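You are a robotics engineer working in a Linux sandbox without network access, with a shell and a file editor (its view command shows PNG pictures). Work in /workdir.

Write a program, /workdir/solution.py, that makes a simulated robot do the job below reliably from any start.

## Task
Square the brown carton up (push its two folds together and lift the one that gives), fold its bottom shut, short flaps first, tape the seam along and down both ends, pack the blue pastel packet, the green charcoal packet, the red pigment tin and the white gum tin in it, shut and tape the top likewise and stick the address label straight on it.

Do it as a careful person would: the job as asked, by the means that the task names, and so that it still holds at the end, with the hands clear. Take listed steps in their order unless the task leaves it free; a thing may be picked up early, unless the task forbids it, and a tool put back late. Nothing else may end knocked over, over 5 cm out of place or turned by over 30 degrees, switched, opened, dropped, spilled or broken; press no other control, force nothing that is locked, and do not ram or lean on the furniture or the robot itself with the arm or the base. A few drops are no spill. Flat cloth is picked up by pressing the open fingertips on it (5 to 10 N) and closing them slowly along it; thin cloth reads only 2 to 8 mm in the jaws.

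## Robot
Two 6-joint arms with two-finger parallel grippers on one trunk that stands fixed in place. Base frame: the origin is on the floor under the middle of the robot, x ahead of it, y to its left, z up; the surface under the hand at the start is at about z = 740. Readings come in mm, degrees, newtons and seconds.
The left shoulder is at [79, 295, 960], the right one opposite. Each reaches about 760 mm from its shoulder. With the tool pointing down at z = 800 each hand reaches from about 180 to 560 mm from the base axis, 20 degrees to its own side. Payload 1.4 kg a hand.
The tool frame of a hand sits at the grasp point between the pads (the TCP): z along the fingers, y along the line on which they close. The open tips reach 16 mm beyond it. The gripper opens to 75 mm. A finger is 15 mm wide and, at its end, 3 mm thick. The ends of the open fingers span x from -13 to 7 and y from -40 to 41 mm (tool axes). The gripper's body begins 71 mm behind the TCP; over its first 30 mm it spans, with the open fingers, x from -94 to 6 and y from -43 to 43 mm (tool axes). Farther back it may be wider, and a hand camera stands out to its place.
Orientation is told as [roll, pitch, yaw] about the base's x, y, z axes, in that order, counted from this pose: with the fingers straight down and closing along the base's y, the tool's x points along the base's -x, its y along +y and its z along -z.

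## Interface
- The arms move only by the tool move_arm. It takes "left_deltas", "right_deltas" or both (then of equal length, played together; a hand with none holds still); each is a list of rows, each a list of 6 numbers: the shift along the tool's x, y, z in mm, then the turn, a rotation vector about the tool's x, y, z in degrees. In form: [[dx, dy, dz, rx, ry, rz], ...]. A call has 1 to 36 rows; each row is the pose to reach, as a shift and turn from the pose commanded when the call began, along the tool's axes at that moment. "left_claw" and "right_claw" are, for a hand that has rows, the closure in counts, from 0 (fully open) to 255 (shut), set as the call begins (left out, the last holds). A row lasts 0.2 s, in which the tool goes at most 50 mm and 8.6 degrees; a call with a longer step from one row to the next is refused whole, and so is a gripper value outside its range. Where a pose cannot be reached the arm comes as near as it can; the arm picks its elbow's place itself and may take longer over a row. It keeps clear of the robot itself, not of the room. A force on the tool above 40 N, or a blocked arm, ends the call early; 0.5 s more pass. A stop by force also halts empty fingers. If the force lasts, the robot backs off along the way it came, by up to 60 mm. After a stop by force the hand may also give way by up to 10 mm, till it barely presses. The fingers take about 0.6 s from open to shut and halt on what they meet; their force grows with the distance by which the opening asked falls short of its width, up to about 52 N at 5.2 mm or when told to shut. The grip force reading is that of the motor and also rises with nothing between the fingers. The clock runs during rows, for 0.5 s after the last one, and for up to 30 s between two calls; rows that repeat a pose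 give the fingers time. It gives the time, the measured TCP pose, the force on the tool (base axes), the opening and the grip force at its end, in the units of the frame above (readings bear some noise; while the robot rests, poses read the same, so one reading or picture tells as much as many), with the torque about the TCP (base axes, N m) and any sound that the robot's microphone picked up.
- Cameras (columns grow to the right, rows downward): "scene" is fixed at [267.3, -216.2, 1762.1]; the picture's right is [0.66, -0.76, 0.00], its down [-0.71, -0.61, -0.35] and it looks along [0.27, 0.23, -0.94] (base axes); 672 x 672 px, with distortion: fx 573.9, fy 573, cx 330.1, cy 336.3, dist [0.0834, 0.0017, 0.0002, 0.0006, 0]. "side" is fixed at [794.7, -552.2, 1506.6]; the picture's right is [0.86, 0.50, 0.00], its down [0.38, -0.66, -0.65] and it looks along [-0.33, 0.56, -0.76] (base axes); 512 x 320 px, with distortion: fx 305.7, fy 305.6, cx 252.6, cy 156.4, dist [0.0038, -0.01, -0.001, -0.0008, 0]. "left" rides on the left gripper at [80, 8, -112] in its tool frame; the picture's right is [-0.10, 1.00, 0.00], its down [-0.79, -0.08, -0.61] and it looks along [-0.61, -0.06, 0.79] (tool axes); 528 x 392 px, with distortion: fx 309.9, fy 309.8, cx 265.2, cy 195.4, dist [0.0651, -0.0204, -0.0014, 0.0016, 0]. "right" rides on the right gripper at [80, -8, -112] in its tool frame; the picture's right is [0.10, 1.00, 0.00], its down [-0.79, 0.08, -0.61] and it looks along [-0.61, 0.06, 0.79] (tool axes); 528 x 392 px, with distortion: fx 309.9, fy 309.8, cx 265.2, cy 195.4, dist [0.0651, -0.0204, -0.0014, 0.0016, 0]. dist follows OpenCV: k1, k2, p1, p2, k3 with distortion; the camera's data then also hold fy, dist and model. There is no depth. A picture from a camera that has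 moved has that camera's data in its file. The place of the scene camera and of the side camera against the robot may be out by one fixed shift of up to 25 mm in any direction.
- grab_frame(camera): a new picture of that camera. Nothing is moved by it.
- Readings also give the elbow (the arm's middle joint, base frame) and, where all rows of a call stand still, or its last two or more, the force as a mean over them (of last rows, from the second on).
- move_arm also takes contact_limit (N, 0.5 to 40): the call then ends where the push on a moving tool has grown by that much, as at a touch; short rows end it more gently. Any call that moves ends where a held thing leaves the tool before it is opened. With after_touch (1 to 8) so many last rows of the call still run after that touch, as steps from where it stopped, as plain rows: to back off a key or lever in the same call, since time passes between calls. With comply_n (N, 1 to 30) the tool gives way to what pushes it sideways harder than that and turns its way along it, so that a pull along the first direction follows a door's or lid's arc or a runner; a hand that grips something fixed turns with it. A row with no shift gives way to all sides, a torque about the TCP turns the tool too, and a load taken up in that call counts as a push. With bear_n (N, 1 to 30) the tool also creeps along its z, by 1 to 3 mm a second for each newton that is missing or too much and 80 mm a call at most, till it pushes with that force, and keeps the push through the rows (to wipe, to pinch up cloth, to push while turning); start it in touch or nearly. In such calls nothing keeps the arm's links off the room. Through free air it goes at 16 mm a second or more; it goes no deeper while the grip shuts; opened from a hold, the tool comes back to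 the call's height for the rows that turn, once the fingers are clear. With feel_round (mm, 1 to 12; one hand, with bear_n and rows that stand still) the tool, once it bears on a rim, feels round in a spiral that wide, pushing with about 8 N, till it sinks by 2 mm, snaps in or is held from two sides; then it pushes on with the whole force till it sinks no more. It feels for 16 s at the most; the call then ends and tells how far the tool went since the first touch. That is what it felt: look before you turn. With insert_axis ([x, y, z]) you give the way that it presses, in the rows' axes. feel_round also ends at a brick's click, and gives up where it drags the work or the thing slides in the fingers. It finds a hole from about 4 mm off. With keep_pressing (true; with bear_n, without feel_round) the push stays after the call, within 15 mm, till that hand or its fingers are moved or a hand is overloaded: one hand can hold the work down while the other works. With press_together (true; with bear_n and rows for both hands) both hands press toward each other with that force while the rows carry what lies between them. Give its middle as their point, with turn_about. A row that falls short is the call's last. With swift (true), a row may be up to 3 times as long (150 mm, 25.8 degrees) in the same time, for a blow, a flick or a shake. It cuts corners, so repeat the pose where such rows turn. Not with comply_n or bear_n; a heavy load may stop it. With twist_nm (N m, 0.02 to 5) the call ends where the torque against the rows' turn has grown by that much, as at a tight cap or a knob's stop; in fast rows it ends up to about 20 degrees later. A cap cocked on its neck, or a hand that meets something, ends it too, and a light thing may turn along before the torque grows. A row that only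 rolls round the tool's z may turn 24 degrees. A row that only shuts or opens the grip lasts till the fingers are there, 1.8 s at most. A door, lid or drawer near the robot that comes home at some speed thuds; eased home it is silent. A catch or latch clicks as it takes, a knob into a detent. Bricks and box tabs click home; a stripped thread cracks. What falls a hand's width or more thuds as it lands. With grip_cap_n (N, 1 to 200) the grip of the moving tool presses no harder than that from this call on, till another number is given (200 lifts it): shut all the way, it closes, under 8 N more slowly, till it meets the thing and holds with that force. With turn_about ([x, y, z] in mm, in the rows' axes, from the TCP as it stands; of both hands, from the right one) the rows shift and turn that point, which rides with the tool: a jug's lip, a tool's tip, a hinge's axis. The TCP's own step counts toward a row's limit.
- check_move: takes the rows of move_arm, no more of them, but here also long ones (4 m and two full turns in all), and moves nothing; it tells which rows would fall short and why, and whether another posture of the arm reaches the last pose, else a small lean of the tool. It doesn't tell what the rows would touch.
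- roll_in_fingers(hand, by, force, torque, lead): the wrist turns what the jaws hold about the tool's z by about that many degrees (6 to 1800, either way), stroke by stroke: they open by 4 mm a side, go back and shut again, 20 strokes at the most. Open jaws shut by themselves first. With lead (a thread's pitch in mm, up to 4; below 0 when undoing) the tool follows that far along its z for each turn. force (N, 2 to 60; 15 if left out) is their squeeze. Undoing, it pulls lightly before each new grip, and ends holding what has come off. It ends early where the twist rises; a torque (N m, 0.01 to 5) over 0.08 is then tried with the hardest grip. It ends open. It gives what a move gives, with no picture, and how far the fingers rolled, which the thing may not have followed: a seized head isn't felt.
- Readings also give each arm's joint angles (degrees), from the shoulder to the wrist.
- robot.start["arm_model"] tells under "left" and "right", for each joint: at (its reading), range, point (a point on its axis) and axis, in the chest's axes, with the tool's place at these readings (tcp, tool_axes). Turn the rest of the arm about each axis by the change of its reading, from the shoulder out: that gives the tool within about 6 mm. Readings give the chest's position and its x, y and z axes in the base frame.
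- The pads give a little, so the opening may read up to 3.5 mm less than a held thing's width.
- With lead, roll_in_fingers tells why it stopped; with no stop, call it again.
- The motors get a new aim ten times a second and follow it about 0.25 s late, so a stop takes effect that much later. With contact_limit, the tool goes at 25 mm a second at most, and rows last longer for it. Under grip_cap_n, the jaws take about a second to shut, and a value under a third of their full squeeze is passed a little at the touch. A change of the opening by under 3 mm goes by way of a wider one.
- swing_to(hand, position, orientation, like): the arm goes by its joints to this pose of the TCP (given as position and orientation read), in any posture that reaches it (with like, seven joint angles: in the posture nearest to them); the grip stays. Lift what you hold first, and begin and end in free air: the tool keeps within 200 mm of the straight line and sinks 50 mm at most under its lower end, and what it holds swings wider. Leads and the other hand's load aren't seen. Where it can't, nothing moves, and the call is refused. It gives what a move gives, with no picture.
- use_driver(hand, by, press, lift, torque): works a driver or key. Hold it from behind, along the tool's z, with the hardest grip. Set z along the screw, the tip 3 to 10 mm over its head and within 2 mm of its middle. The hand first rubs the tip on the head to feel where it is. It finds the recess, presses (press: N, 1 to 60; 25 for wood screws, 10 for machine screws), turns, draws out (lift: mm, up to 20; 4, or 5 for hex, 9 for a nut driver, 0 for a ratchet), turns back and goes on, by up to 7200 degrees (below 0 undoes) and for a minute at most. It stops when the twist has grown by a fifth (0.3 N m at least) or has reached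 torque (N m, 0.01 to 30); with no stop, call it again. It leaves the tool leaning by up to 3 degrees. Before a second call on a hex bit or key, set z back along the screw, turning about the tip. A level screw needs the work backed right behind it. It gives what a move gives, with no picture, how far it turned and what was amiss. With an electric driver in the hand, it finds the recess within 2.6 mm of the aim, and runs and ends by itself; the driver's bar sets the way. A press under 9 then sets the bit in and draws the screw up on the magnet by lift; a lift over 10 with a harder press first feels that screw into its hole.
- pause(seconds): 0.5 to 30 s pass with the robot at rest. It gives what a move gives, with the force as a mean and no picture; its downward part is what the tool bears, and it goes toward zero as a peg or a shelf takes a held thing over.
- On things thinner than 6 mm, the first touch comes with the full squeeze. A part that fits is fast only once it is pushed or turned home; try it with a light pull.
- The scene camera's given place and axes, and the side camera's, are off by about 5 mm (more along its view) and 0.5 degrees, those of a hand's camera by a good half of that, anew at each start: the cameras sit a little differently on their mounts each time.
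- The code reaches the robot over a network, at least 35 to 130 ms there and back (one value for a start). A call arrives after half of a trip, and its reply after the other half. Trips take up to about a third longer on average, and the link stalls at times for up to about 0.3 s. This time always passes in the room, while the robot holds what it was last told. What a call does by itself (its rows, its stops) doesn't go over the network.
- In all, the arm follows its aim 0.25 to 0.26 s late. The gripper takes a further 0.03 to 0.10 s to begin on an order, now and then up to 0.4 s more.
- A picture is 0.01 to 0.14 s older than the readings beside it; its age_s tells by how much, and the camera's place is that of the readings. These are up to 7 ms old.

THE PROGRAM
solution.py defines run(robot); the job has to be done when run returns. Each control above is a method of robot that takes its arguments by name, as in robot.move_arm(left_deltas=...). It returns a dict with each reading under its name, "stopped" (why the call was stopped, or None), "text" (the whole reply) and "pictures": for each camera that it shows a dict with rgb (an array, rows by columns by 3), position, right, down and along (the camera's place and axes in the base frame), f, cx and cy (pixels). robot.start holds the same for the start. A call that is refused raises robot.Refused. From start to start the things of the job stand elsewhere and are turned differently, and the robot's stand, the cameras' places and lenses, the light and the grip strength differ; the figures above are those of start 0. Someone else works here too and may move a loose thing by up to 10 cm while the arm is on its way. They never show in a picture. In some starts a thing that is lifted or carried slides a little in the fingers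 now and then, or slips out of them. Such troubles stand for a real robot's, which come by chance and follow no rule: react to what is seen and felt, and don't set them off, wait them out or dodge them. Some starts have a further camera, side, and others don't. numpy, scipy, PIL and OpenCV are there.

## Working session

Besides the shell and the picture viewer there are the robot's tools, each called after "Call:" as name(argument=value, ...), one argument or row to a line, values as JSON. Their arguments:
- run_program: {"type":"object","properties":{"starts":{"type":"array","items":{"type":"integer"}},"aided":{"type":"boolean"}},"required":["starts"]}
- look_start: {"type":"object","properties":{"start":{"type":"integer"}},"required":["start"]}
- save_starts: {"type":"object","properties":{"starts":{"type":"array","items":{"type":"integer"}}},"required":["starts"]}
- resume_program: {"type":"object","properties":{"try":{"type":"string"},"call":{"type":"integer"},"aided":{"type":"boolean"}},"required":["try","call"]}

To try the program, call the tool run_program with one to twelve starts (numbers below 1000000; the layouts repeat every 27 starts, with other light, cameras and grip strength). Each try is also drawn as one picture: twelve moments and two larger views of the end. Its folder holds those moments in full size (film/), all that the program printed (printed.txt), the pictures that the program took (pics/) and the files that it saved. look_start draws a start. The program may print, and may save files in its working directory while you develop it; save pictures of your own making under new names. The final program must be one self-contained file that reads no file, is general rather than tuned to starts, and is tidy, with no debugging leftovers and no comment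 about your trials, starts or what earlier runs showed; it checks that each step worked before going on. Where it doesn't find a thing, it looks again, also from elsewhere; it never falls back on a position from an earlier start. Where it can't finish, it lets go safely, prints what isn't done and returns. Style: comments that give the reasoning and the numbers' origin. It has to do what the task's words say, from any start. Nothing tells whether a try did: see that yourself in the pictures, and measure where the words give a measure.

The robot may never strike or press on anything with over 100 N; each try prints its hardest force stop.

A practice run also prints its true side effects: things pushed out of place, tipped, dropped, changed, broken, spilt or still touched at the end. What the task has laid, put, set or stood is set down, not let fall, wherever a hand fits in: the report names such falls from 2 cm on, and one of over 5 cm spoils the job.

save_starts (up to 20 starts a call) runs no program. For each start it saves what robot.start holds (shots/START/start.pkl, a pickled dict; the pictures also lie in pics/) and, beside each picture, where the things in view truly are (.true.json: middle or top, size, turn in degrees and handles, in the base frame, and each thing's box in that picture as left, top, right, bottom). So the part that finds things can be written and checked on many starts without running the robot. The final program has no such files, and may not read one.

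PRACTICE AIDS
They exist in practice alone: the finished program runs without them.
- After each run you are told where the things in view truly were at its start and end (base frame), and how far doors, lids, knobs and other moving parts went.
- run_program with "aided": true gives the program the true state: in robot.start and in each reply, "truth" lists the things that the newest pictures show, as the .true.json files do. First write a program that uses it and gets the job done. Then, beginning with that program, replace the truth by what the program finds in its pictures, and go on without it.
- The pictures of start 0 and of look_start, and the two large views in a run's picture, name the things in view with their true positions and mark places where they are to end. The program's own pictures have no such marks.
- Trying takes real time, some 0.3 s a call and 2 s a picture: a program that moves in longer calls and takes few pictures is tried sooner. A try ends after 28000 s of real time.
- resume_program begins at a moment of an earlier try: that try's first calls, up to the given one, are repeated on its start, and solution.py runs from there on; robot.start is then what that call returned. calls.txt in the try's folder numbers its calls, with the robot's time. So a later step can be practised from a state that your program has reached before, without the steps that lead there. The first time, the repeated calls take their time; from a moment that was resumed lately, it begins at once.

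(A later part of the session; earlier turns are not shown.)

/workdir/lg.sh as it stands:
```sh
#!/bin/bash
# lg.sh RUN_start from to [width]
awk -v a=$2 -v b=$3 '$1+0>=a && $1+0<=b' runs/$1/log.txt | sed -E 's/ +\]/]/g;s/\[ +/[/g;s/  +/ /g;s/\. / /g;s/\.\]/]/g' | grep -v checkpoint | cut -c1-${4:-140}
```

View /workdir/v/a.png

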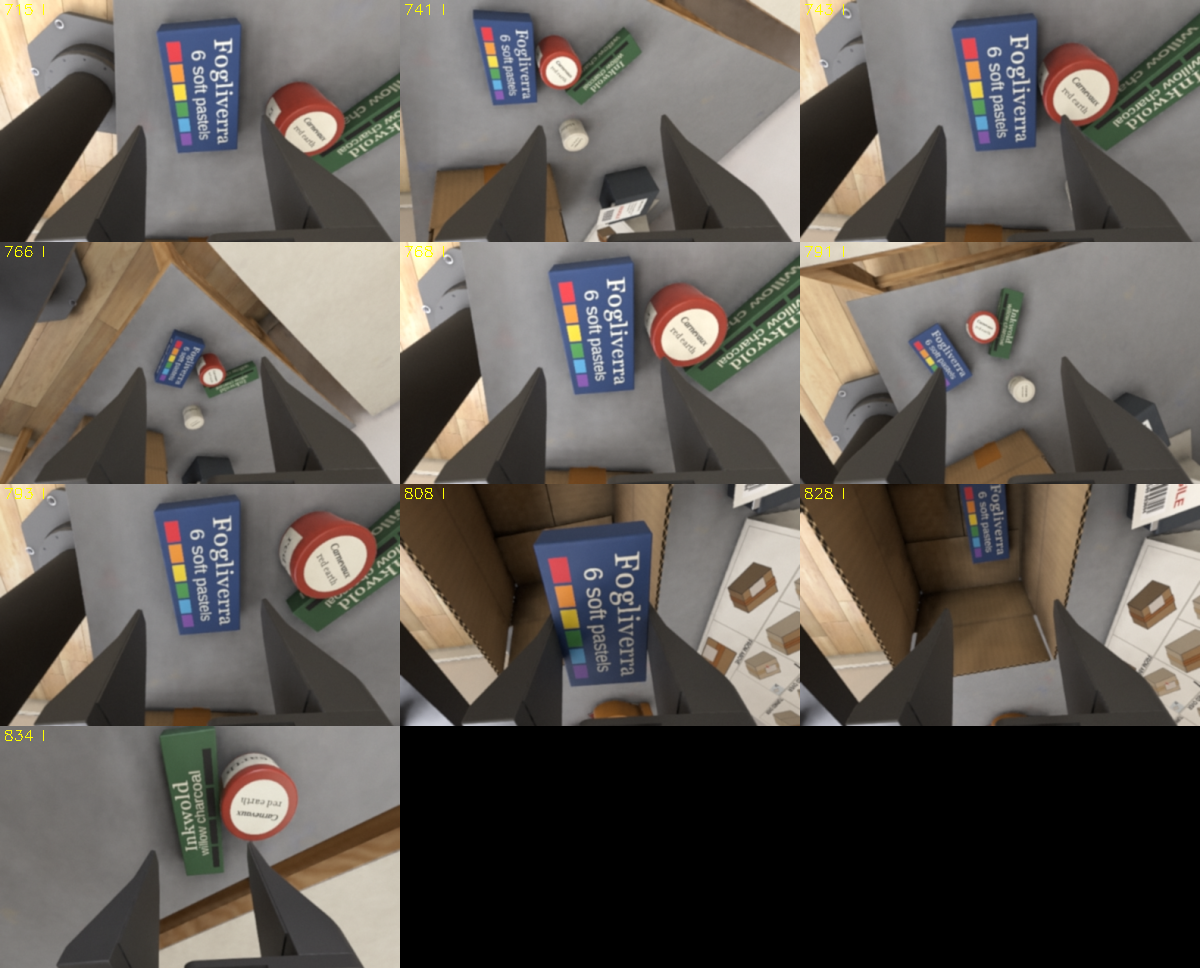

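```bash
cd /workdir && cat src/50_motion.py src/55_choosing.py
```

```text
# ---------------------------------------------------------------- moving

class GiveUp(Exception):
    """A step could not be done."""


def fixed(shape):
    return Part(shape, (ORIGIN, np.eye(3)), None)


class Room:
    """What the arms must keep clear of, as boxes."""

    # The robot's own bench, which carries the arms, and the space over it that the robot guards:
    # with room to spare, and as closely as check_move shows it.
    BENCH = fixed(block(-200, 170, -390, 390, 0, 919))
    WIDE_GUARD = [fixed(block(-200, 110, -120, 120, 0, 1050))]
    CLOSE_GUARD = [fixed(block(-200, 10, -150, 150, 0, 1150)), fixed(block(5, 115, 245, 355, 0, 1030))]

    def __init__(self, parts, guard=WIDE_GUARD):
        parts = [self.BENCH, *guard, *parts]
        self.axes = np.hstack([part.pose[1] for part in parts]).astype(np.float32)
        self.middles = np.hstack([part.pose[0] @ part.pose[1] + part.shape.middle for part in parts]).astype(np.float32)
        self.halves = np.hstack([part.shape.half for part in parts]).astype(np.float32)

    def gaps(self, centres, radii):
        """Distance of each ball from the nearest box or the table."""
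        over = np.abs(centres.astype(np.float32) @ self.axes - self.middles) - self.halves
        x, y, z = (np.maximum(over[..., k::3], 0) for k in range(3))
        return np.minimum(np.sqrt((x * x + y * y + z * z).min(-1)), centres[..., 2] - TABLE) - radii


def ball_gap(a, b):
    """Least distance between two sets of balls."""
    squares = (a[0] ** 2).sum(-1)[..., :, None] + (b[0] ** 2).sum(-1)[..., None, :] - 2 * a[0] @ transposed(b[0])
    return (np.sqrt(np.maximum(squares, 0)) - a[1][:, None] - b[1]).min((-1, -2))


def other(hand):
    return HANDS[hand == "left"]


# About how many mm the hand's farthest point goes for a degree of each joint.
SWEEP = vec(8, 8, 7, 4.5, 3.5, 2)
# The joints' stiffness in N m per degree, their friction in degrees (a fixed part and a part per N m),
# and how far they sink for each N m of gravity; all from comparing commands with readings.
STIFFNESS = np.radians(vec(80, 80, 80, 10, 10, 10))
FRICTION, FRICTION_RISE = vec(0.33, 0.16, 0.56, 0.8, 0.85, 0.85), vec(0.13, 0.18, 0.13, 1, 1, 1)
SINKING = vec(0, 0.035, 0.05, 0.1, 0.65, 0.3)
# A row may go 50 mm and 8.6 degrees.
ROW_SHIFT, ROW_TURN, MOST_ROWS = 46, 8.1, 36

Goal = namedtuple("Goal", "place axes force", defaults=(None, ORIGIN))


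def between(a, b, n):
    return a + np.outer(np.arange(1, n + 1) / n, b - a)


def find_way(start, end, gap, margin):
    """Postures from start to end, joined by straight lines on which gap(postures) stays over the margin.

    Near an end that is itself closer than that, no more is asked than to draw away.
    """
    ends = np.array([start, end])
    at_ends = gap(ends) - 1.5

    def distance(a, b):
        return norm((a - b) * SWEEP)

    def free_part(a, b):
        way = between(a, b, int(distance(a, b) / 18) + 1)
        need = np.minimum(margin, (at_ends + 0.12 * distance(way[:, None], ends)).min(1))
        return way[:np.r_[gap(way) < need, True].argmax()], len(way)

    def free(a, b):
        way, n = free_part(a, b)
        return len(way) == n

    if free(start, end):
        return [end]
    rng = np.random.default_rng(0)
    trees = [[start], [end]]
    parents = [[-1], [-1]]

    def grow(k, target):
        i = int(np.argmin(distance(np.array(trees[k]), target)))
        way, n = free_part(trees[k][i], target)
        for q in way[::-4][::-1]:
            trees[k].append(q)
            parents[k].append(i)
            i = len(trees[k]) - 1
        return i, len(way) == n

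    def branch(k, i):
        return [] if i < 0 else branch(k, parents[k][i]) + [trees[k][i]]

    for count in range(600):
        k = count % 2
        target = trees[k][rng.integers(len(trees[k]))] + rng.normal(0, 18, 6) - vec(0, 8, 0, 0, 0, 0)
        i = grow(k, target.clip(RANGE[:, 0] + 2, RANGE[:, 1] - 2))[0]
        j, met = grow(1 - k, trees[k][i])
        if met:
            way = (branch(k, i) + branch(1 - k, j)[-2::-1])[::1 - 2 * k]
            break
    else:
        return None
    for sweep in range(3):
        if sweep:
            way = [start, *np.vstack([between(a, b, 5) for a, b in zip(way, way[1:])])]
        short, i = [way[0]], 0
        while i < len(way) - 1:
            i = next((j for j in range(len(way) - 1, i + 1, -1) if free(way[i], way[j])), i + 1)
            short.append(way[i])
        way = short
    return way[1:]


class Drive:
    """What one arm has been told, and the allowance for its soft, sticking joints."""

    def __init__(self, arm, q):
        self.arm = arm
        self.aim = q                    # the joint readings that are wanted
        self.sent = q                   # the joint angles that are commanded
        self.force = ORIGIN             # the wanted push on the work
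        self.sense = np.zeros(6)        # the way in which each joint moved last
        self.trim = np.zeros(6)
        self.sure = True                # whether the robot is known to count from the same command
        # Learnt for each joint: the error of FRICTION as a share of it, and a fixed offset.
        self.learnt = np.zeros((6, 2))
        self.doubt = np.tile(np.diag([0.2, 0.3]) ** 2, (6, 1, 1))

    def allowances(self, q, force):
        """The lead that holds posture and force, and the further lead that overcomes friction."""
        c = nominal_chain(self.arm.hand, q)
        bare, loaded = gravity_torques(c, NO_LOAD), gravity_torques(c, self.arm.load)
        push = torques(c, c.place + c.axes @ self.arm.point, force)
        lead = (push + bare - loaded) / STIFFNESS - SINKING * bare + self.learnt[:, 1] + self.trim
        return lead, (FRICTION + FRICTION_RISE * np.abs(loaded - push)) * (1 + self.learnt[:, 0])

    def commands(self, qs, forces):
        lead, friction = self.allowances(qs, forces)
        senses = []
        for step in np.diff(np.vstack([self.aim, qs]), axis=0):
            self.sense = np.where(np.abs(step) > 0.02, np.sign(step), self.sense)
            senses.append(self.sense)
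        self.aim, self.force = qs[-1], forces[-1]
        return (qs + lead + friction * senses).clip(RANGE[:, 0] + 0.3, RANGE[:, 1] - 0.3)

    def learn(self, q, moved):
        """One Kalman step for each joint that has come to rest after a clear move through free air."""
        row = np.c_[self.sense * self.allowances(q, ORIGIN)[1], np.ones(6)] * moved[:, None]
        self.doubt = self.doubt + np.diag([0.02, 0.04]) ** 2
        gain = apply(self.doubt, row)
        gain /= ((gain * row).sum(1) + 0.25 ** 2)[:, None]
        self.learnt += gain * (self.aim - q).clip(-3, 3)[:, None]
        self.doubt = self.doubt - gain[:, :, None] * (row[:, None, :] @ self.doubt)

    def felt(self, q):
        """The push on the work, from how far the joints lag behind their commands."""
        c = nominal_chain(self.arm.hand, q)
        lead, friction = self.allowances(q, ORIGIN)
        J = np.cross(c.hinges, c.place + c.axes @ self.arm.point - c.points) / 1000 / STIFFNESS[:, None]
        return np.linalg.lstsq(J / friction[:, None], (self.sent - q - lead) / friction, rcond=None)[0]


class Body:
    """The two arms, moved by goals for their true tool poses."""

    def __init__(self, robot):
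        self.robot, self.reply = robot, robot.start
        self.arms = {hand: Arm(hand) for hand in HANDS}
        self.drives = {hand: Drive(self.arms[hand], self.q(hand)) for hand in HANDS}
        self.heard = []

    def q(self, hand):
        return np.array(self.reply[hand + "_joint angles"], float)[JOINTS]

    def pose(self, hand):
        return self.arms[hand].pose(self.q(hand))

    def aim(self, hand):
        return Goal(*self.arms[hand].pose(self.drives[hand].aim), self.drives[hand].force)

    def felt(self, hand):
        return self.drives[hand].felt(self.q(hand))

    def opening(self, hand):
        return self.reply[hand + "_opening"]

    def note(self, reply):
        self.reply = reply
        self.heard += re.findall(r"rip|snap|thud", str(reply.get("heard", "")))

    def wait(self, seconds):
        self.note(self.robot.pause(seconds=seconds))

    def send(self, commands, openings=None, **options):
        """Play rows of commanded joint angles.  False if the robot ended the move early."""
        ways = {hand: np.vstack([self.drives[hand].sent, qs]) for hand, qs in commands.items()}
        splits = 1
        for hand, way in ways.items():
            c = nominal_chain(hand, way)
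            steps = pose_step((c.place[:-1], c.axes[:-1]), (c.place[1:], c.axes[1:]))
            splits = np.maximum(splits, np.ceil(np.maximum(norm(steps[:, :3]) / ROW_SHIFT, norm(steps[:, 3:]) / ROW_TURN)))
        ways = {hand: np.vstack([between(a, b, int(n)) for a, b, n in zip(way, way[1:], splits)])
                for hand, way in ways.items()}
        for hand, opening in (openings or {}).items():
            self.arms[hand].opening = max(opening, 0)
            options[hand + "_claw"] = int(round(255 * (1 - np.clip(opening, 0, 75) / 75)))
        for first in range(0, int(splits.sum()), MOST_ROWS):
            for hand, way in ways.items():
                rows, drive = way[first:first + MOST_ROWS], self.drives[hand]
                options[hand + "_deltas"] = pose_step(nominal_chain(hand, drive.sent), nominal_chain(hand, rows)).tolist()
                drive.sent = rows[-1]
            self.note(self.robot.move_arm(**options))
            if self.reply["stopped"] or any("out of reach" in key for key in self.reply):
                # From here on the robot counts from about where the hands are.
                for hand, drive in self.drives.items():
                    drive.sure = False
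                    if hand in ways or self.reply["stopped"]:
                        drive.aim = drive.sent = self.q(hand)
                        drive.force, drive.trim = ORIGIN, np.zeros(6)
                return False
        return True

    def agree(self, hand):
        """Rows count from the last command, which a stop leaves in doubt.  A swing is given outright and ends that."""
        drive = self.drives[hand]
        place, axes = nominal_chain(hand, drive.sent)[:2]
        angles = Rotation.from_matrix(axes @ DOWN).as_euler("xyz", degrees=True)
        with suppress(self.robot.Refused):
            self.note(self.robot.swing_to(hand=hand, position=place.tolist(), orientation=angles.tolist(),
                                          like=np.insert(drive.sent, 2, 0).tolist()))
            drive.sure = not self.reply["stopped"]

    def allowed(self, hand, goals):
        """Whether the robot would take a hand through the goals, with the other arm standing as it does."""
        drive = copy(self.drives[hand])
        places, axes, forces = map(np.array, zip(*goals))
        commands = drive.commands(self.arms[hand].joints(places, axes)[0], forces)
        rows = pose_step(nominal_chain(hand, drive.sent), nominal_chain(hand, commands))
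        return "other arm" not in self.robot.check_move(**{hand + "_deltas": rows.tolist()})["text"]

    def play(self, ways, openings=None, **options):
        """Follow, for each hand, rows of (wanted joint readings, wanted push); the shorter way waits at its end."""
        n = max(len(qs) for qs, _ in ways.values())
        padded = {hand: [np.pad(rows, ((0, n - len(rows)), (0, 0)), "edge") for rows in way] for hand, way in ways.items()}
        return self.send({hand: self.drives[hand].commands(*way) for hand, way in padded.items()}, openings, **options)

    def move(self, goals, openings=None, step=25, rows=1, rest=0, **options):
        """Straight lines through each hand's goals, all hands keeping in step.

        A line takes at least so many rows, none longer than step; rest adds rows that stand still.
        """
        goals = {hand: [way] if isinstance(way, Goal) else list(way) for hand, way in goals.items()}
        last = {hand: self.aim(hand) for hand in goals}
        lines = {hand: [] for hand in goals}
        for stage in zip(*goals.values()):
            stage = {hand: goal._replace(axes=last[hand].axes) if goal.axes is None else goal
                     for hand, goal in zip(goals, stage)}
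            steps = {hand: pose_step(last[hand], goal) for hand, goal in stage.items()}
            n = int(np.ceil(max(rows, *(max(norm(s[:3]) / step, norm(s[3:]) / 7) for s in steps.values()))))
            for hand, goal in stage.items():
                lines[hand].append((*stepped(last[hand], between(np.zeros(6), steps[hand], n)),
                                    between(last[hand].force, goal.force, n)))
            last = stage
        ways = {}
        for hand, line in lines.items():
            places, axes, forces = (np.concatenate(column + (column[-1][-1:],) * rest) for column in zip(*line))
            qs, margins = self.arms[hand].joints(places, axes)
            if margins.min() < -8:
                raise GiveUp(f"the {hand} hand cannot reach {places[margins.argmin()].round()}")
            ways[hand] = qs.clip(RANGE[:, 0], RANGE[:, 1]), forces
        if not self.play(ways, openings, **options) and self.reply["stopped"]:
            raise GiveUp("a move was stopped: " + self.reply["stopped"])

    def grip(self, hand, opening, rows=3, **options):
        return self.send({hand: [self.drives[hand].sent] * rows}, {hand: opening}, **options)

    def settle(self, *hands, within=1.5):
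        """Take out what is left between aim and reading, in free air."""
        for _ in range(3):
            commands = {}
            for hand in hands:
                drive = self.drives[hand]
                miss = drive.aim - self.q(hand)
                if norm(self.aim(hand).place - self.pose(hand)[0]) > within or np.abs(miss).max() > 1:
                    far = np.abs(miss) * SWEEP > 0.8
                    drive.trim = drive.trim + far * miss * np.where(np.sign(miss) == drive.sense, 0.9, 0.3)
                    drive.sense = np.where(far, np.sign(miss), drive.sense)
                    commands[hand] = drive.commands(np.tile(drive.aim, (2, 1)), np.tile(drive.force, (2, 1)))
            if not commands:
                return
            self.send(commands)

    def gap_function(self, hand, room, beside):
        """How near postures of one arm come to the room and to the other arm at the posture beside."""
        others = self.arms[other(hand)].balls(beside)

        def gap(qs):
            balls = self.arms[hand].balls(qs)
            return np.minimum(room.gaps(*balls).min(-1), ball_gap(balls, others) - 8)
        return gap

    def paced(self, hand, way):
        """Rows along a chain of postures, slower at its corners so that they are not cut."""
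        rows = []
        for a, b in zip([self.drives[hand].aim, *way], way):
            fine = nominal_chain(hand, np.vstack([a, between(a, b, 8)]))
            steps = pose_step((fine.place[:-1], fine.axes[:-1]), (fine.place[1:], fine.axes[1:]))
            n = int(8 * max(norm(steps[:, :3]).max() / 43, norm(steps[:, 3:]).max() / 7.6)) + 1
            rows.append(a + np.outer(np.r_[np.arange(0.5, n), n] / n, b - a))
        return np.vstack(rows)

    def travel(self, targets, room, openings=None, margin=20):
        """Take the hands through free air to postures or goals, together where that is safe."""
        targets = {hand: self.arms[hand].joints(*target[:2])[0] if isinstance(target, Goal) else target
                   for hand, target in targets.items()}
        targets = {hand: q.clip(RANGE[:, 0] + 0.5, RANGE[:, 1] - 0.5) for hand, q in targets.items()
                   if hand in (openings or {}) or np.abs(q - self.drives[hand].aim).max() > 0.1}
        for hand in targets:
            if not self.drives[hand].sure:
                self.agree(hand)
        if not targets:
            return
        for hand, opening in (openings or {}).items():
            if opening < self.arms[hand].opening - 30:
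                self.grip(hand, opening, rows=1)
            self.arms[hand].opening = max(opening, self.arms[hand].opening)
        for order in (list(targets), list(targets)[::-1])[:len(targets)]:
            now, ways = {hand: self.drives[hand].aim for hand in HANDS}, {}
            for hand in order:
                gap = self.gap_function(hand, room, now[other(hand)])
                way = gap(targets[hand]) > -4 and find_way(now[hand], targets[hand], gap, margin)
                if not way:
                    break
                ways[hand], now[hand] = self.paced(hand, way), targets[hand]
            else:
                break
        else:
            raise GiveUp("no free way for the " + " and ".join(targets) + " hand")
        if len(ways) == 2:
            # The second hand sets off as early as it can without meeting the first.
            first, second = order
            for delay in (*range(0, len(ways[first]), 3), len(ways[first])):
                late = np.vstack([np.tile(self.drives[second].aim, (delay, 1)), ways[second]])
                n = max(len(late), len(ways[first]))
                both = [self.arms[hand].balls(np.pad(qs, ((0, n - len(qs)), (0, 0)), "edge"))
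                        for hand, qs in ((first, ways[first]), (second, late))]
                gaps = ball_gap(*both)
                if gaps.min() > min(40, gaps[0] - 3, gaps[-1] - 3):
                    break
            ways[second] = late
        for hand in ways:
            self.drives[hand].trim = np.zeros(6)
        if self.play({hand: (qs, np.zeros((len(qs), 3))) for hand, qs in ways.items()}, openings):
            for hand, qs in ways.items():
                self.drives[hand].learn(self.q(hand), np.abs(qs[-1] - qs[max(0, len(qs) - 6)]) > 1.5)
        elif self.reply["stopped"]:
            # An arm that strains to lift a load the last bit of the way is taken to be blocked.
            if max(np.abs(self.q(hand) - q).max() for hand, q in targets.items()) > 5:
                raise GiveUp("a move through free air was stopped")
        elif margin > 25:
            raise GiveUp("the robot refuses the way")
        else:
            self.travel(targets, room, openings, margin + 20)

    def carry_low(self, hand, goal, room):
        """Take what the hand holds to above the goal, no higher than needed, so that a slip would do no harm."""
        here, gap = self.aim(hand), self.gap_function(hand, room, self.drives[other(hand)].aim)
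        for rise in (16, 35, 60, 100):
            level = max(goal.place[2] + rise, here.place[2])
            start, end = (Goal(vec(*pose.place[:2], level), pose.axes) for pose in (here, goal))
            q, margin = self.arms[hand].joints(*poses_between(start, end, 30))
            if margin.min() > 0 and gap(q).min() > min(8, gap(q[[0, -1]]).min() - 1):
                return self.move({hand: [start, end]}, step=25)
        self.move({hand: Goal(here.place + 40 * Z)})
        self.travel({hand: Goal(goal.place + 55 * Z, goal.axes)}, room)


# ---------------------------------------------------------------- choosing postures

def cone(direction, spread, count=9000):
    """Orientations whose fingers point within so many degrees of a direction, and a liking that is -1 at the rim."""
    share, round_it, roll = np.random.default_rng(0).random((3, count))
    return axes_from(direction, vec(1, 2, 3)) @ rz(360 * round_it) @ about(0, spread * share ** 0.5) @ rz(360 * roll), -share


def flat_on(choices, normal):
    """The orientations of a cone, rolled so that both open fingertips touch a face; those side by side are liked best."""
    axes, liking = choices
    fingers = axes[:, :, 2]
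    across = unit(np.cross(fingers, normal))
    across *= np.sign((across * axes[:, :, 1]).sum(1))[:, None]
    return np.stack([np.cross(across, fingers), across, fingers], -1), liking - (across[:, 2] / 0.3) ** 2


def grid(*values):
    return [a.ravel() for a in np.meshgrid(*values, indexing="ij")]


def ease(arm, places, axes, room, opening=0, touching=False):
    """How well the arm takes poses: 0 at best, down to -2 near its limits or the room, and -inf beyond them."""
    q, margin = arm.joints(places, axes)
    able = margin > 1
    centres, radii = arm.balls(q[able], opening)
    # The hand is placed by its tip, so more clearance is wanted the farther a part is from that.
    wanted = np.minimum(1 + 0.06 * norm(centres - arm.pose(q[able])[0][:, None]), 12)
    spare = (room.gaps(centres, radii) / wanted)[:, touching * TIP_BALLS:].min(-1) - 1
    score = np.full(margin.shape, -np.inf)
    score[able] = np.where(spare > 0, np.minimum(margin[able] / 10, 1) + np.minimum(spare, 1) - 2, -np.inf)
    return score


def best_of(scores, what):
    if not np.isfinite(scores).any():
        raise GiveUp(f"no posture was found to {what}")
    return np.unravel_index(np.argmax(scores), np.shape(scores))


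def steer(arm, places, rooms, cones):
    """Orientations, as steady as may be, in which the fingertips alone touch each of the places in turn."""
    layers = []
    for place, room, (choices, liking) in zip(places, rooms, cones):
        score = ease(arm, place, choices, room, touching=True) + liking
        best_of(score, f"bring the {arm.hand} fingertips to {place.round()}")
        kept = np.argsort(-score)[:min(900, np.isfinite(score).sum())]
        # A turn of 10 degrees between two places, of the tool or of the wrist's joints, weighs as much as 0.3 of ease.
        marks = np.c_[2 * choices[kept].reshape(-1, 9), arm.joints(place, choices[kept])[0][:, 3:] / 45]
        total, source = score[kept], None
        if layers:
            before = layers[-1]
            steps = before[2][:, None] - cdist(before[1], marks, "sqeuclidean")
            total, source = total + steps.max(0), steps.argmax(0)
        layers.append((choices[kept], marks, total, source))
    k, way = np.argmax(layers[-1][2]), []
    for kept, _, _, source in layers[::-1]:
        way.insert(0, kept[k])
        k = None if source is None else source[k]
    return way


def fence(place, away):
    """A wall through the place that keeps a hand from going the given (level) way, where the other hand works."""
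    return Part(block(0, 200, -150, 150, -500, 600), (place, rz(heading(away))), None)
```

```bash
cd /workdir && cat src/60_scene.py src/90_packing.py src/95_run.py
```

```text
# ---------------------------------------------------------------- looking

# Joint angles at which an arm waits out of the way, over its own end of the table.
ASIDE = vec(-50, -12, 95, 55, 90, 0)
ORIENTATIONS = cone(-Z, 95, 13000)[0]


def patch(x, y, depth, breadth):
    """A grid of points on the table."""
    return vec(*[(x + i * depth / 2, y + j * breadth / 2, TABLE + 20) for i in (-1, 0, 1) for j in (-1, -0.3, 0.3, 1)])


# Until the things are found, the hands keep out of all the space that they might fill.
UNKNOWN_ROOM = Room([fixed(block(150, 1200, -900, 900, 0, 810)), fixed(block(500, 1200, -300, 500, 0, 830)),
                     fixed(block(640, 1200, -900, 900, 0, 1020))])
CARTON_AREA, GUN_AREA, CARD_AREA = patch(430, -200, 330, 520), patch(450, -530, 380, 200), patch(720, -260, 160, 640)
NEAR_GOODS_AREA, FAR_GOODS_AREA = patch(400, 170, 320, 520), patch(620, 100, 300, 460)
WHOLE_TABLE = [("left", NEAR_GOODS_AREA), ("left", FAR_GOODS_AREA), ("right", CARTON_AREA), ("right", GUN_AREA)]


def resting(build, height=0, shape=()):
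    return Thing(build, ((TABLE + height) * Z, np.eye(3)), shape)


# What is searched for: a sample of the thing, and the headings that it may have.
SOUGHT = {"carton": (resting(lying_carton_parts, 0, [FLAT_CORNER] + [0] * 8), np.arange(-150, -29, 4)),
          "gun": (resting(gun_parts, GUN_HEIGHT), np.arange(-60, 90, 5)),
          "label": (resting(label_parts, 75), np.arange(-175, 0, 6)),
          **{name: (resting(build), np.arange(0, 180, 10) if "packet" in name else [0]) for name, build in GOODS.items()}}


def sliding(thing, shift, turn):
    """The spread of a thing that can only slide and turn on the table."""
    return np.r_[shift, shift, 0, 0, 0, turn, np.zeros(len(thing.shape))]


# A thing in the fingers: its name, the thing as it lay before, the fingertips' pose on it and the width between them.
Held = namedtuple("Held", "name thing grasp width")


class Scene:
    """The robot and all that it knows of the table."""

    def __init__(self, robot):
        self.body = Body(robot)
        self.eyes = Eyes(self.body.arms)
        self.things = {}
        self.turned_over = False
        self.packed = {}            # the goods that are in the carton, with their places in its axes
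        self.in_hand = {}           # for each hand that holds a thing, the Held
        self.lost = {}              # for each hand that has lost a thing, the Held and where the hand was
        self.carton_doubts = []     # other states in which the carton may be, if the present step goes wrong
        self.gun_home = None        # the pose in which the gun lay when it was first taken
        self.dabbing = None         # the right hand's axes for pressing on the label
        self.edges = None           # x of the table's front edge, y of its left edge
        self.rng = np.random.default_rng(0)
        self.first_views = {hand: self.view_of(hand, robot.start) for hand in HANDS}

    def parts(self, *without):
        return [part for name, thing in self.things.items() if name not in without for part in thing.parts()]

    def room(self, *without):
        return Room(self.parts(*without))

    def view_of(self, hand, reply):
        body = self.body
        # The other arm is masked out, but not what it holds.
        bare = copy(body.arms[other(hand)])
        bare.held = NOTHING
        return View(reply["pictures"][hand], body.arms[hand], body.q(hand), body.opening(hand), bare.balls(body.q(other(hand))))

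    def picture(self, hand):
        return self.view_of(hand, self.body.robot.grab_frame(camera=hand))

    def vantage(self, hand, points, room, distances=(230, 420), unlike=()):
        """A free posture, not far off, from which the camera sees the points, and differently from earlier views."""
        body, lens, n = self.body, copy(self.first_views[hand]), len(ORIENTATIONS)
        lens.free = lens.hand_mask(body.opening(hand) + 5) == 0
        arm, axes = body.arms[hand], ORIENTATIONS @ MOUNT[hand][1]
        # The lower half of the picture is mostly filled by the fingers.
        sight = apply(axes, unit(self.rng.uniform((-0.3, -0.4, 1), (0.3, -0.05, 1), (n, 3))))
        eye = points.mean(0) - sight * self.rng.uniform(*distances, (n, 1))
        q, margin = arm.joints(eye + apply(ORIENTATIONS, arm.point - MOUNT[hand][0]), ORIENTATIONS)
        q, eye, axes, sight = (a[(margin > 4) & (sight[:, 2] < -0.45)] for a in (q, eye, axes, sight))
        seen = lens.shows(*lens.project((ORIGIN, np.eye(3)), (points - eye[:, None]) @ axes))
        merit = -0.5 * sight[:, 2] - np.abs(q - body.drives[hand].aim).max(1) / 250
        if unlike:
            merit += np.min([norm(sight - unit(points.mean(0) - self.eyes.camera(view)[0])).clip(max=0.7)
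                             + (norm((q - view.q)[:, :5]) / 60 + 2 * (view.hand != hand)).clip(max=1.3)
                             for view in unlike], 0)
        free = body.gap_function(hand, room, body.drives[other(hand)].aim)
        others = body.arms[other(hand)].balls(body.q(other(hand)))
        best = np.argsort(-merit - 3 * seen.mean(1))[:500]
        best = best[free(q[best]) > 30][:120]
        if not len(best):
            raise GiveUp(f"the {hand} hand finds no place to look from")
        rays = points[:, None] + np.linspace(0.12, 0.9, 14)[:, None] * (eye[best, None, None] - points[:, None])
        clear = (room.gaps(rays, 0).min(-1) > 6) & (ball_gap((rays, np.zeros(14)), others) > 10)
        return q[best[np.argmax(merit[best] + 3 * (seen[best] & clear).mean(1))]]

    def look(self, hand, points, room=None, **wishes):
        room = room or self.room()
        for tries_left in (2, 1, 0):
            try:
                self.body.travel({hand: self.vantage(hand, points, room, **wishes)}, room)
                return self.picture(hand)
            except GiveUp:
                if not tries_left:
                    raise

    def holds(self, hand):
        # The pads give, so the opening reads up to 3.5 mm less than the width.
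        return -7 < self.body.opening(hand) - self.in_hand[hand].width < 4

    def check_hold(self, hand):
        if not self.holds(hand):
            raise GiveUp(f"the {self.in_hand[hand].name} is not in the fingers")

    def hover(self, name, hand, grasp, height):
        """Bring the open hand to so high over a grasp of a thing, till its camera agrees to within a few mm."""
        for _ in range(4):
            before = self.things[name]
            if not self.confirm(name, hand):
                raise GiveUp(f"the {name} was no longer in its place")
            place, axes = chained(self.things[name].pose, grasp)
            if norm(self.things[name].place - before.place) < 5 and self.things[name].share > 0.55:
                break
            self.body.move({hand: Goal(place + height * Z, axes)}, rows=2)
        return place, axes

    def step_aside(self, *hands):
        self.body.travel({hand: ASIDE for hand in hands}, self.room())

    def search(self, name, views, learn=False, spread=(7, 5)):
        """Search the whole table for a thing, and note where it is.  False if the views do not show it."""
        sample, yaws = SOUGHT[name]
        spread = sliding(sample, spread[0], spread[1] * (len(yaws) > 1))
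        for guess, score in candidates(self.eyes, views, sample, yaws, self.edges, self.parts(name)):
            found = self.eyes.fit(guess, views, spread, learn) if score > 0.3 else guess
            # The plainer its colours stand out, the more of its outline may be hidden.
            if found.share + score / 5 > 0.58:
                self.things[name] = found
                return True
        return False

    def hunt(self, name, views, areas, room=None, **wishes):
        """Search the views for a thing, then further ones of the (hand, area)s till it shows."""
        for hand, area in [*areas, (None, None)]:
            if views and self.search(name, views, **wishes):
                return
            if hand:
                self.body.travel({other(hand): ASIDE}, room or self.room())
                views.append(self.look(hand, area, room, distances=(280, 480), unlike=views))
        raise GiveUp(f"the {name} was not found")

    def confirm(self, name, *hands):
        """Take a thing's place anew from where the hands are.  False if it had to be looked for from elsewhere."""
        old, views = self.things[name], [self.picture(hand) for hand in hands]
        # Half of a straight outline still fits after a shift along it; of a round one, hardly any does.
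        least = 0.25 if old.faint else 0.38 if "tin" in name else 0.5
        found = self.eyes.fit(old, views, sliding(old, 5, 4 * (len(SOUGHT[name][1]) > 1)), least=0.8 * least)
        if found.share > least and norm(found.place - old.place) < 14:
            self.things[name], found.faint = found, old.faint
            return True
        corners = outline_of(old)
        around = patch(*corners.mean(0)[:2], *(np.ptp(corners, axis=0)[:2] + 160))
        views.append(self.look(hands[-1], around, unlike=views))
        self.hunt(name, views, [(hands[0], around), *WHOLE_TABLE])
        self.things[name].faint = norm(self.things[name].place - old.place) < 14
        return False


def survey(scene):
    """Find everything, from postures that differ enough to tell the arms' errors as well."""
    views = list(scene.first_views.values())
    for hand, areas in (("right", [CARTON_AREA] * 3 + [FAR_GOODS_AREA, CARTON_AREA, CARTON_AREA, GUN_AREA, GUN_AREA]),
                        ("left", [NEAR_GOODS_AREA, FAR_GOODS_AREA] * 2 + [CARTON_AREA] * 4)):
        scene.body.travel({other(hand): ASIDE}, UNKNOWN_ROOM)
        for area in areas:
            views.append(scene.look(hand, area, UNKNOWN_ROOM, distances=(330, 520), unlike=views))
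    interpret(scene, views)


def find_card(scene, views):
    """The instruction card, which is only an obstacle.  Sunlight can look as white, so the back right alone is searched."""
    back_right, yaws = (scene.edges[0] + 330, 80), np.arange(-111, -68, 3)
    for hand in (*HANDS[::-1], None):
        feet = candidates(scene.eyes, views, resting(card_foot_parts), yaws, back_right, scene.parts(), 6)
        fits = [scene.eyes.fit(Thing(card_face_parts, foot.pose), views, sliding(foot, 20, 3), least=0.3) for foot, _ in feet]
        found = max(fits, key=lambda fit: fit.share)
        if found.share > 0.38 or not hand:
            return Thing(card_parts, found.pose)
        scene.body.travel({other(hand): ASIDE}, UNKNOWN_ROOM)
        views.append(scene.look(hand, CARD_AREA, UNKNOWN_ROOM, distances=(330, 520), unlike=views))


def interpret(scene, views):
    eyes, things = scene.eyes, scene.things
    # The flat carton is large enough to be found while the cameras' poses are still some degrees off.
    scene.edges = table_edges(eyes, views)[0] + 15, 600
    scene.hunt("carton", views, [("left", CARTON_AREA), ("right", CARTON_AREA)], UNKNOWN_ROOM, learn=True, spread=(20, 5))
    scene.edges = table_edges(eyes, views)
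    scene.hunt("gun", views, [("right", GUN_AREA)] * 2, UNKNOWN_ROOM, learn=True)
    things["card"] = find_card(scene, views)
    elsewhere = [("left", FAR_GOODS_AREA), ("left", NEAR_GOODS_AREA), ("right", FAR_GOODS_AREA), ("right", CARTON_AREA)]
    scene.hunt("label", views, elsewhere, UNKNOWN_ROOM, learn=True)
    things["feeder"] = Thing(feeder_parts, chained(things["label"].pose, inverse(LABEL_ON_FEEDER)))
    for name in GOODS:
        scene.hunt(name, views, elsewhere, UNKNOWN_ROOM)
    things["carton"] = eyes.fit(things["carton"], views, sliding(things["carton"], 5, 2))


# ---------------------------------------------------------------- packing

def turn_over(scene):
    """Stand the carton on its taped bottom at the packing spot, in two quarter turns."""
    while scene.things["carton"].axes[2, 2] > -0.5:
        slide_to(scene, scene.packing_spot, 40)
        carry_carton(scene, quarter_turn(scene.things["carton"], scene.packing_spot), 10)
        # Should it have toppled on, it lies on its next face, about that face's width further ahead.
        turned = scene.things["carton"]
        ahead = turned.place + 140 * scene.packing_spot[1][:, 1], scene.packing_spot[1]
        scene.carton_doubts.append(Thing(turned.build, quarter_turn(turned, ahead)[-1], turned.shape))
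        see_carton(scene, 10, 0, 0)
    carton = scene.things["carton"]
    spot = on_table(*carton.place[:2], heading(carton.axes[:, 0]))
    scene.things["carton"] = standing(spot, 180 - carton.shape[CORNER], (90, 90), (0, 0))
    scene.turned_over = True


# How far across the carton each of the goods goes, and on what.  The gripper is 86 mm wide and 200 mm long, so it
# only gets down near the middle; the ends have to stay empty anyway, for the short flaps to be creased.
PACKING = {"blue packet": (33, None), "green packet": (-31, None),
           "red tin": (33, "blue packet"), "white tin": (-31, "green packet")}


def packed_pose(scene, name, grasp):
    """The pose of one of the goods in the carton, as the upright hand puts it there."""
    across, under = PACKING[name]
    place = vec(4, across, BOARD - HEIGHT / 2)
    if under:
        place[1:] = np.clip(scene.packed[under][1], across - 5, across + 5), place[2] + extent(under)[2]
    axes = DOWN @ grasp[1].T
    return chained(scene.things["carton"].pose, (place - (foot(name) @ axes.T)[:, 2].min() * Z, axes))


def way_in(arm, place, axes):
    """Goals from over the flaps down to a pose in the carton.  High up, the hand has to lean in order to reach."""
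    top, way = TABLE + HEIGHT + FLAP + 55, []
    leans = turn(np.cross(place - shoulder(arm.hand), Z), np.arange(0, 36, 1.5)) @ axes
    for level in np.linspace(top, place[2] + 45, 4):
        margins = arm.joints(vec(*place[:2], level), leans)[1]
        way.append(Goal(vec(*place[:2], level), leans[np.argmax(np.minimum(margins, 3))]))
    return way


def pack(scene, name):
    """Put one of the goods down in the open carton."""
    body, arm, lean = scene.body, scene.body.arms["left"], grasps(name)[1]
    if name in scene.packed:
        return
    park(scene, name)
    grasp = take(scene, "left", name, np.where(lean < 10, -(lean / 5) ** 2, -np.inf))
    body.move({"left": Goal(body.aim("left").place + 35 * Z)})
    body.travel({"left": way_in(arm, *chained(packed_pose(scene, name, grasp), grasp))[0]}, scene.room())
    scene.check_hold("left")
    see_carton(scene, 4, 0, 3, ("left",), from_here=True)
    pose = packed_pose(scene, name, grasp)
    way = way_in(arm, *chained(pose, grasp))
    body.travel({"left": way[0]}, scene.room())
    body.move({"left": way[1]}, step=15)
    body.settle("left")
    body.move({"left": way[2:]}, step=15)
    let_down(scene, "left", pose)
    thing, into_carton = scene.things.pop(name), inverse(scene.things["carton"].pose)
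    scene.packed[name] = carried(into_carton, thing.place)[0]
    body.move({"left": way[-1]}, step=12)
    body.move({"left": way[-2::-1]}, step=20)
    found = scene.eyes.fit(thing, [scene.picture("left")], np.r_[5, 5, 4, 0, 0, 4 * ("packet" in name)])
    scene.packed[name] = carried(into_carton, found.place)[0]


# ---------------------------------------------------------------- the job

def draw_back(scene):
    """End all pushes and raise the hands off the work; turning the shoulders up is possible from any posture."""
    body = scene.body
    with suppress(GiveUp):
        body.move({hand: Goal(*body.pose(hand)) for hand in HANDS}, rows=2)
    for hand in HANDS:
        if hand not in scene.in_hand:
            body.grip(hand, body.opening(hand) + 15)
    body.play({hand: (between(body.q(hand), body.q(hand) - vec(0, 16, -4, 0, 0, 0), 8).clip(*RANGE.T), np.zeros((8, 3)))
               for hand in HANDS})


def recover(scene):
    """After a mishap: put back what the hands still hold, and find what they have lost or may have moved."""
    for hand in [hand for hand in scene.in_hand if not scene.holds(hand)]:
        scene.lost[hand] = scene.in_hand.pop(hand), scene.body.pose(hand)[0]
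        scene.body.arms[hand].empty()
    draw_back(scene)
    for hand, held in list(scene.in_hand.items()):
        if held.name == "gun":
            put_gun_back(scene)
        elif held.name in GOODS:
            place, axes = chained(held.thing.pose, held.grasp)
            scene.body.travel({hand: Goal(place + 55 * Z, axes)}, scene.room())
            set_down(scene, hand, held.thing.pose)
    if scene.carton_doubts:
        find_carton(scene)
    for hand, (held, place) in list(scene.lost.items()):
        areas = [(hand, patch(*spot[:2], 250, 250)) for spot in (place, held.thing.place, place)]
        scene.body.grip(hand, 75)
        scene.hunt(held.name, [], areas + WHOLE_TABLE)
        del scene.lost[hand]


def attempt(scene, step, *details):
    """Do a step, and again after a mishap."""
    for count in range(4):
        try:
            if count:
                recover(scene)
            return step(scene, *details)
        except (GiveUp, scene.body.robot.Refused) as mishap:
            if count == 3:
                raise GiveUp(mishap) from None
            print(f"{mishap}; trying again")


def find_everything(scene):
    scene.things.clear()
    survey(scene)
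    choose_places(scene)


def clear_the_table(scene):
    for name in sorted(GOODS, key=lambda name: norm(scene.things[name].place - shoulder("left"))):
        attempt(scene, park, name)


def square_up(scene):
    if scene.things["carton"].shape[CORNER] < 10:
        lay_out(scene)
    if scene.things["carton"].shape[CORNER] < 82:
        press_open(scene, 142)
        if see_carton(scene, 15, 8, 0).shape[CORNER] < 82:
            raise GiveUp("the carton sprang back")


def stand_carton(scene):
    if scene.things["carton"].build is lying_carton_parts:
        stand_up(scene)
        if see_carton(scene, 15).build is lying_carton_parts:
            raise GiveUp("the carton did not stay standing")


def fold_flaps(scene, creasing, least):
    crease(scene, creasing)
    if see_carton(scene).shape[TOP][list(creasing.flaps.values())].min() < least:
        raise GiveUp("a flap sprang back")


def fold_short_flaps(scene):
    within = 100 if scene.turned_over else 45
    slide_to(scene, scene.folding_spot, within)
    if scene.things["carton"].shape[TOP][::2].max() > -5:
        spread_long_flaps(scene)
        slide_to(scene, scene.folding_spot, within + 10)
    fold_flaps(scene, SHORT, 70)


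def fold_long_flaps(scene):
    slide_to(scene, scene.taping_spots[scene.turned_over], 20)
    fold_flaps(scene, LONG, 35)


def tape_shut(scene):
    slide_to(scene, scene.taping_spots[scene.turned_over], 35)
    tape_seam(scene)
    flaps = see_carton(scene, flaps=4).shape[TOP]
    if flaps[::2].min() < 70 or not all(tape_shows(scene, hand) for hand in HANDS):
        raise GiveUp("the tape does not show all along the seam and down both ends")
    scene.things["carton"].shape[TOP] = 90


def pack_goods(scene):
    for name in GOODS:
        if name not in scene.packed:
            slide_to(scene, scene.packing_spot, 25 if scene.packed else 15)
            attempt(scene, pack, name)


def return_gun(scene):
    shift_gun(scene, tuple(part[None] for part in scene.gun_home), 0)


JOB = [("find the things", find_everything), ("clear the table", clear_the_table), ("square the carton up", square_up),
       ("stand the carton up", stand_carton), ("fold the short bottom flaps", fold_short_flaps),
       ("fold the long bottom flaps", fold_long_flaps), ("tape the bottom", tape_shut), ("turn the carton over", turn_over),
       ("pack the goods", pack_goods), ("fold the short top flaps", fold_short_flaps),
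       ("fold the long top flaps", fold_long_flaps), ("tape the top", tape_shut), ("put the gun back", return_gun),
       ("lay the label on", lay_label), ("press the label on", press_label)]


def run(robot):
    scene = Scene(robot)
    for count, (_, step) in enumerate(JOB):
        try:
            attempt(scene, step)
        except GiveUp as mishap:
            print(f"Gave up, as {mishap}.  Not done: " + ", ".join(name for name, _ in JOB[count:]) + ".")
            with suppress(GiveUp, robot.Refused):
                recover(scene)
            return
    with suppress(GiveUp, robot.Refused):
        scene.step_aside(*HANDS)
```

```bash
cd /workdir && ./lg.sh 078_start39 0 200 170 | head -50; ./lg.sh 078_start39 700 870 170 | head -60; head -c 2500 runs/078_start39/printed.txt
```

```text
65.1 fit 18 share 0.80 [395.6 -218.1 740] -53.9 moved [-14.4 -2.1 0] [2 0 0 0 0 0 0 0 0]
65.1 fit 18 share 0.81 [607 -631.1 769] 8.2 moved [-7 20.9 0] 
65.1 fit 18 share 0.32 [693.9 -127.3 740] -87.4 moved [-0.1 -31.3 0] 
65.1 fit 18 share 0.29 [691.9 -50.8 740] -87.1 moved [-2.1 5.2 0] 
65.1 fit 18 share 0.33 [695.5 -142.5 740] -87.2 moved [1.5 -6.5 0] 
65.1 fit 18 share 0.19 [876.4 -648.5 740] -65.4 moved [10.4 11.5 0] 
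65.1 fit 18 share 0.24 [689.3 -1.6 740] -87.1 moved [-8.7 14.4 0] 
65.1 fit 18 share 0.33 [697 -168.6 740] -87.5 moved [7 7.4 0] 
86.7 fit 19 share 0.28 [693.6 -127.2 740] -87.2 moved [-0.4 -31.2 0] 
86.7 fit 19 share 0.26 [691.1 -50.4 740] -86.9 moved [1.1 5.6 0] 
86.7 fit 19 share 0.29 [696.2 -150.4 740] -87.0 moved [2.2 -14.4 0] 
86.7 fit 19 share 0.14 [876.4 -648.5 740] -65.4 moved [10.4 11.5 0] 
86.7 fit 19 share 0.00 [922 -672 740] -90.0 moved [0 0 0] 
86.7 fit 19 share 0.00 [922 -760 740] -90.0 moved [0 0 0] 
103.0 fit 20 share 0.27 [693.6 -127.2 740] -87.2 moved [-0.4 -31.2 0] 
103.0 fit 20 share 0.26 [691.1 -50.4 740] -86.9 moved [1.1 5.6 0] 
103.0 fit 20 share 0.27 [696.2 -150.4 740] -87.0 moved [2.2 -14.4 0] 
103.0 fit 20 share 0.22 [689.3 -1.6 740] -87.1 moved [-8.7 14.4 0] 
103.0 fit 20 share 0.27 [697 -158.6 740] -87.4 moved [-1 29.4 0] 
103.0 fit 20 share 0.49 [700.8 -260.4 740] -87.2 moved [-1.2 -4.4 0] 
103.0 fit 20 share 0.94 [650.2 46.6 815] -73.5 moved [0.2 -1.4 0] 
103.0 fit 20 share 0.81 [436.1 1.6 740] 87.9 moved [-1.9 1.6 0] 
103.0 fit 20 share 0.69 [330.6 80.5 740] 60.1 moved [0.6 0.5 0] 
103.0 fit 20 share 0.72 [498.8 148.7 740] 0.0 moved [0.8 0.7 0] 
103.0 fit 20 share 0.76 [520.2 -22.7 740] 0.0 moved [2.2 1.3 0] 
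103.0 fit 20 share 0.80 [398.2 -225.8 740] -54.8 moved [2.6 -7.7 0] [2 0 0 0 0 0 0 0 0]
103.0 find the things | c 452,-276,760 hd -60 up -22,-25,94 lw=2
103.0 > shift_good left green packet
126.9 fit 1 share 0.87 [331.3 83.6 740] 60.3 moved [0.6 3.1 0] 
148.4 > shift_good left red tin
151.1 fit 1 share 0.78 [500.8 150 740] 0.0 moved [2 1.4 0] 
172.6 > shift_good left blue packet
177.3 fit 1 share 0.91 [435.8 0.5 740] 87.8 moved [-0.3 -1 0] 
199.1 > shift_good left white tin
710.3 fit 2 share 0.58 [390.1 7.2 792.2] -86.4 moved [0.1 -1.8 0] [87.9 0 0 0 0 90 90 90 90]
710.3 fit 2 share 0.00 [389.7 5.1 828.4] -88.0 moved [0 0 0] [87.9 0 0 0 0 90 90 90 90]
710.3 fit 2 share 0.00 [530 9 828.4] -90.0 moved [0 0 0] [87.9 0 0 0 0 90 90 90 90]
710.3 turn the carton over | c 392,16,792 hd -84 up 0,100,0 bbf=90.2 btf=0.9 lw=87.8 rbf=95.4 rw=87.8
710.3 > pack blue packet
715.3 fit 1 share 0.90 [339.8 349.2 740] 104.6 moved [-0.2 -0.8 0] 
728.2 STOP stopped in row 8 (left hand): the held thing left the tool; the commanded pose is now the measured one [] [array([11., 14., 0., 98., 48., 89., -63]), array([-5
728.2 ! pack a move through free air was stopped
728.2 > recover
737.3 agree right True [0 0 0 -0.1 0.1 0] [-0.6 -0.1 0.2 -1 0.7 0.7]
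739.5 agree left True [0.2 -0.1 0 0 0.1 0.1] [-0.5 0.3 0.9 -1.5 0.7 -1.9]
741.1 fit 1 share 0.91 [373.7 323.8 740] 104.6 moved [-0.3 3.8 0] 
741.1 > pack blue packet
742.9 fit 1 share 0.90 [373.3 324.9 740] 104.3 moved [-0.4 1.1 0] 
755.0 ! pack the blue packet is not in the fingers
755.0 > recover
765.9 fit 1 share 0.88 [372.5 323.1 740] 104.6 moved [-1.5 3.1 0] 
765.9 > pack blue packet
768.1 fit 1 share 0.89 [370.6 323.8 740] 103.9 moved [-1.9 0.7 0] 
780.1 ! pack the blue packet is not in the fingers
780.1 > recover
791.0 fit 1 share 0.89 [369.3 324.6 740] 104.1 moved [-0.7 0.6 0] 
791.0 > pack blue packet
793.2 fit 1 share 0.90 [369 325.3 740] 104.2 moved [-0.3 0.8 0] 
807.6 fit 1 share 0.64 [390.9 7.5 794] -86.4 moved [0.8 0.3 0] [92.1 90 90 90 90 2.8 -2.2 0.9 0]
828.0 fit 1 share 0.97 [427.1 0.7 747.6] 94.5 moved [3 -4.9 0.6] 
828.0 > pack green packet
833.4 fit 1 share 0.67 [489.7 351.4 740] 60.6 moved [-0.3 1.4 0] 
840.9 STOP stopped in row 1 (left hand): the force on the tool passed its limit at 40 N (the readings are from after the stop); the commanded pose is now the measured one
843.9 agree left True [-0.1 0 0 0.8 0 -0.1] [-0.1 -0.2 -0.7 0.3 -0.2 -0.3]
853.4 fit 1 share 0.64 [395.1 11 794] -88.2 moved [4.2 3.5 0] [92.1 90 90 90 90 2.3 0.6 0.7 0]
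a move through free air was stopped; trying again
the blue packet is not in the fingers; trying again
the blue packet is not in the fingers; trying again
the red tin was not found; trying again
the red tin was not found; trying again
the red tin was not found; trying again
the red tin was not found; trying again
the red tin was not found; trying again
the red tin was not found; trying again
the red tin was not found; trying again
the red tin was not found; trying again
the red tin was not found; trying again
the red tin was not found; trying again
the red tin was not found; trying again
the red tin was not found; trying again
the red tin was not found; trying again
the red tin was not found; trying again
the red tin was not found; trying again
FAILED at 1546.8 <run_path>.GiveUp: the red tin was not found
```

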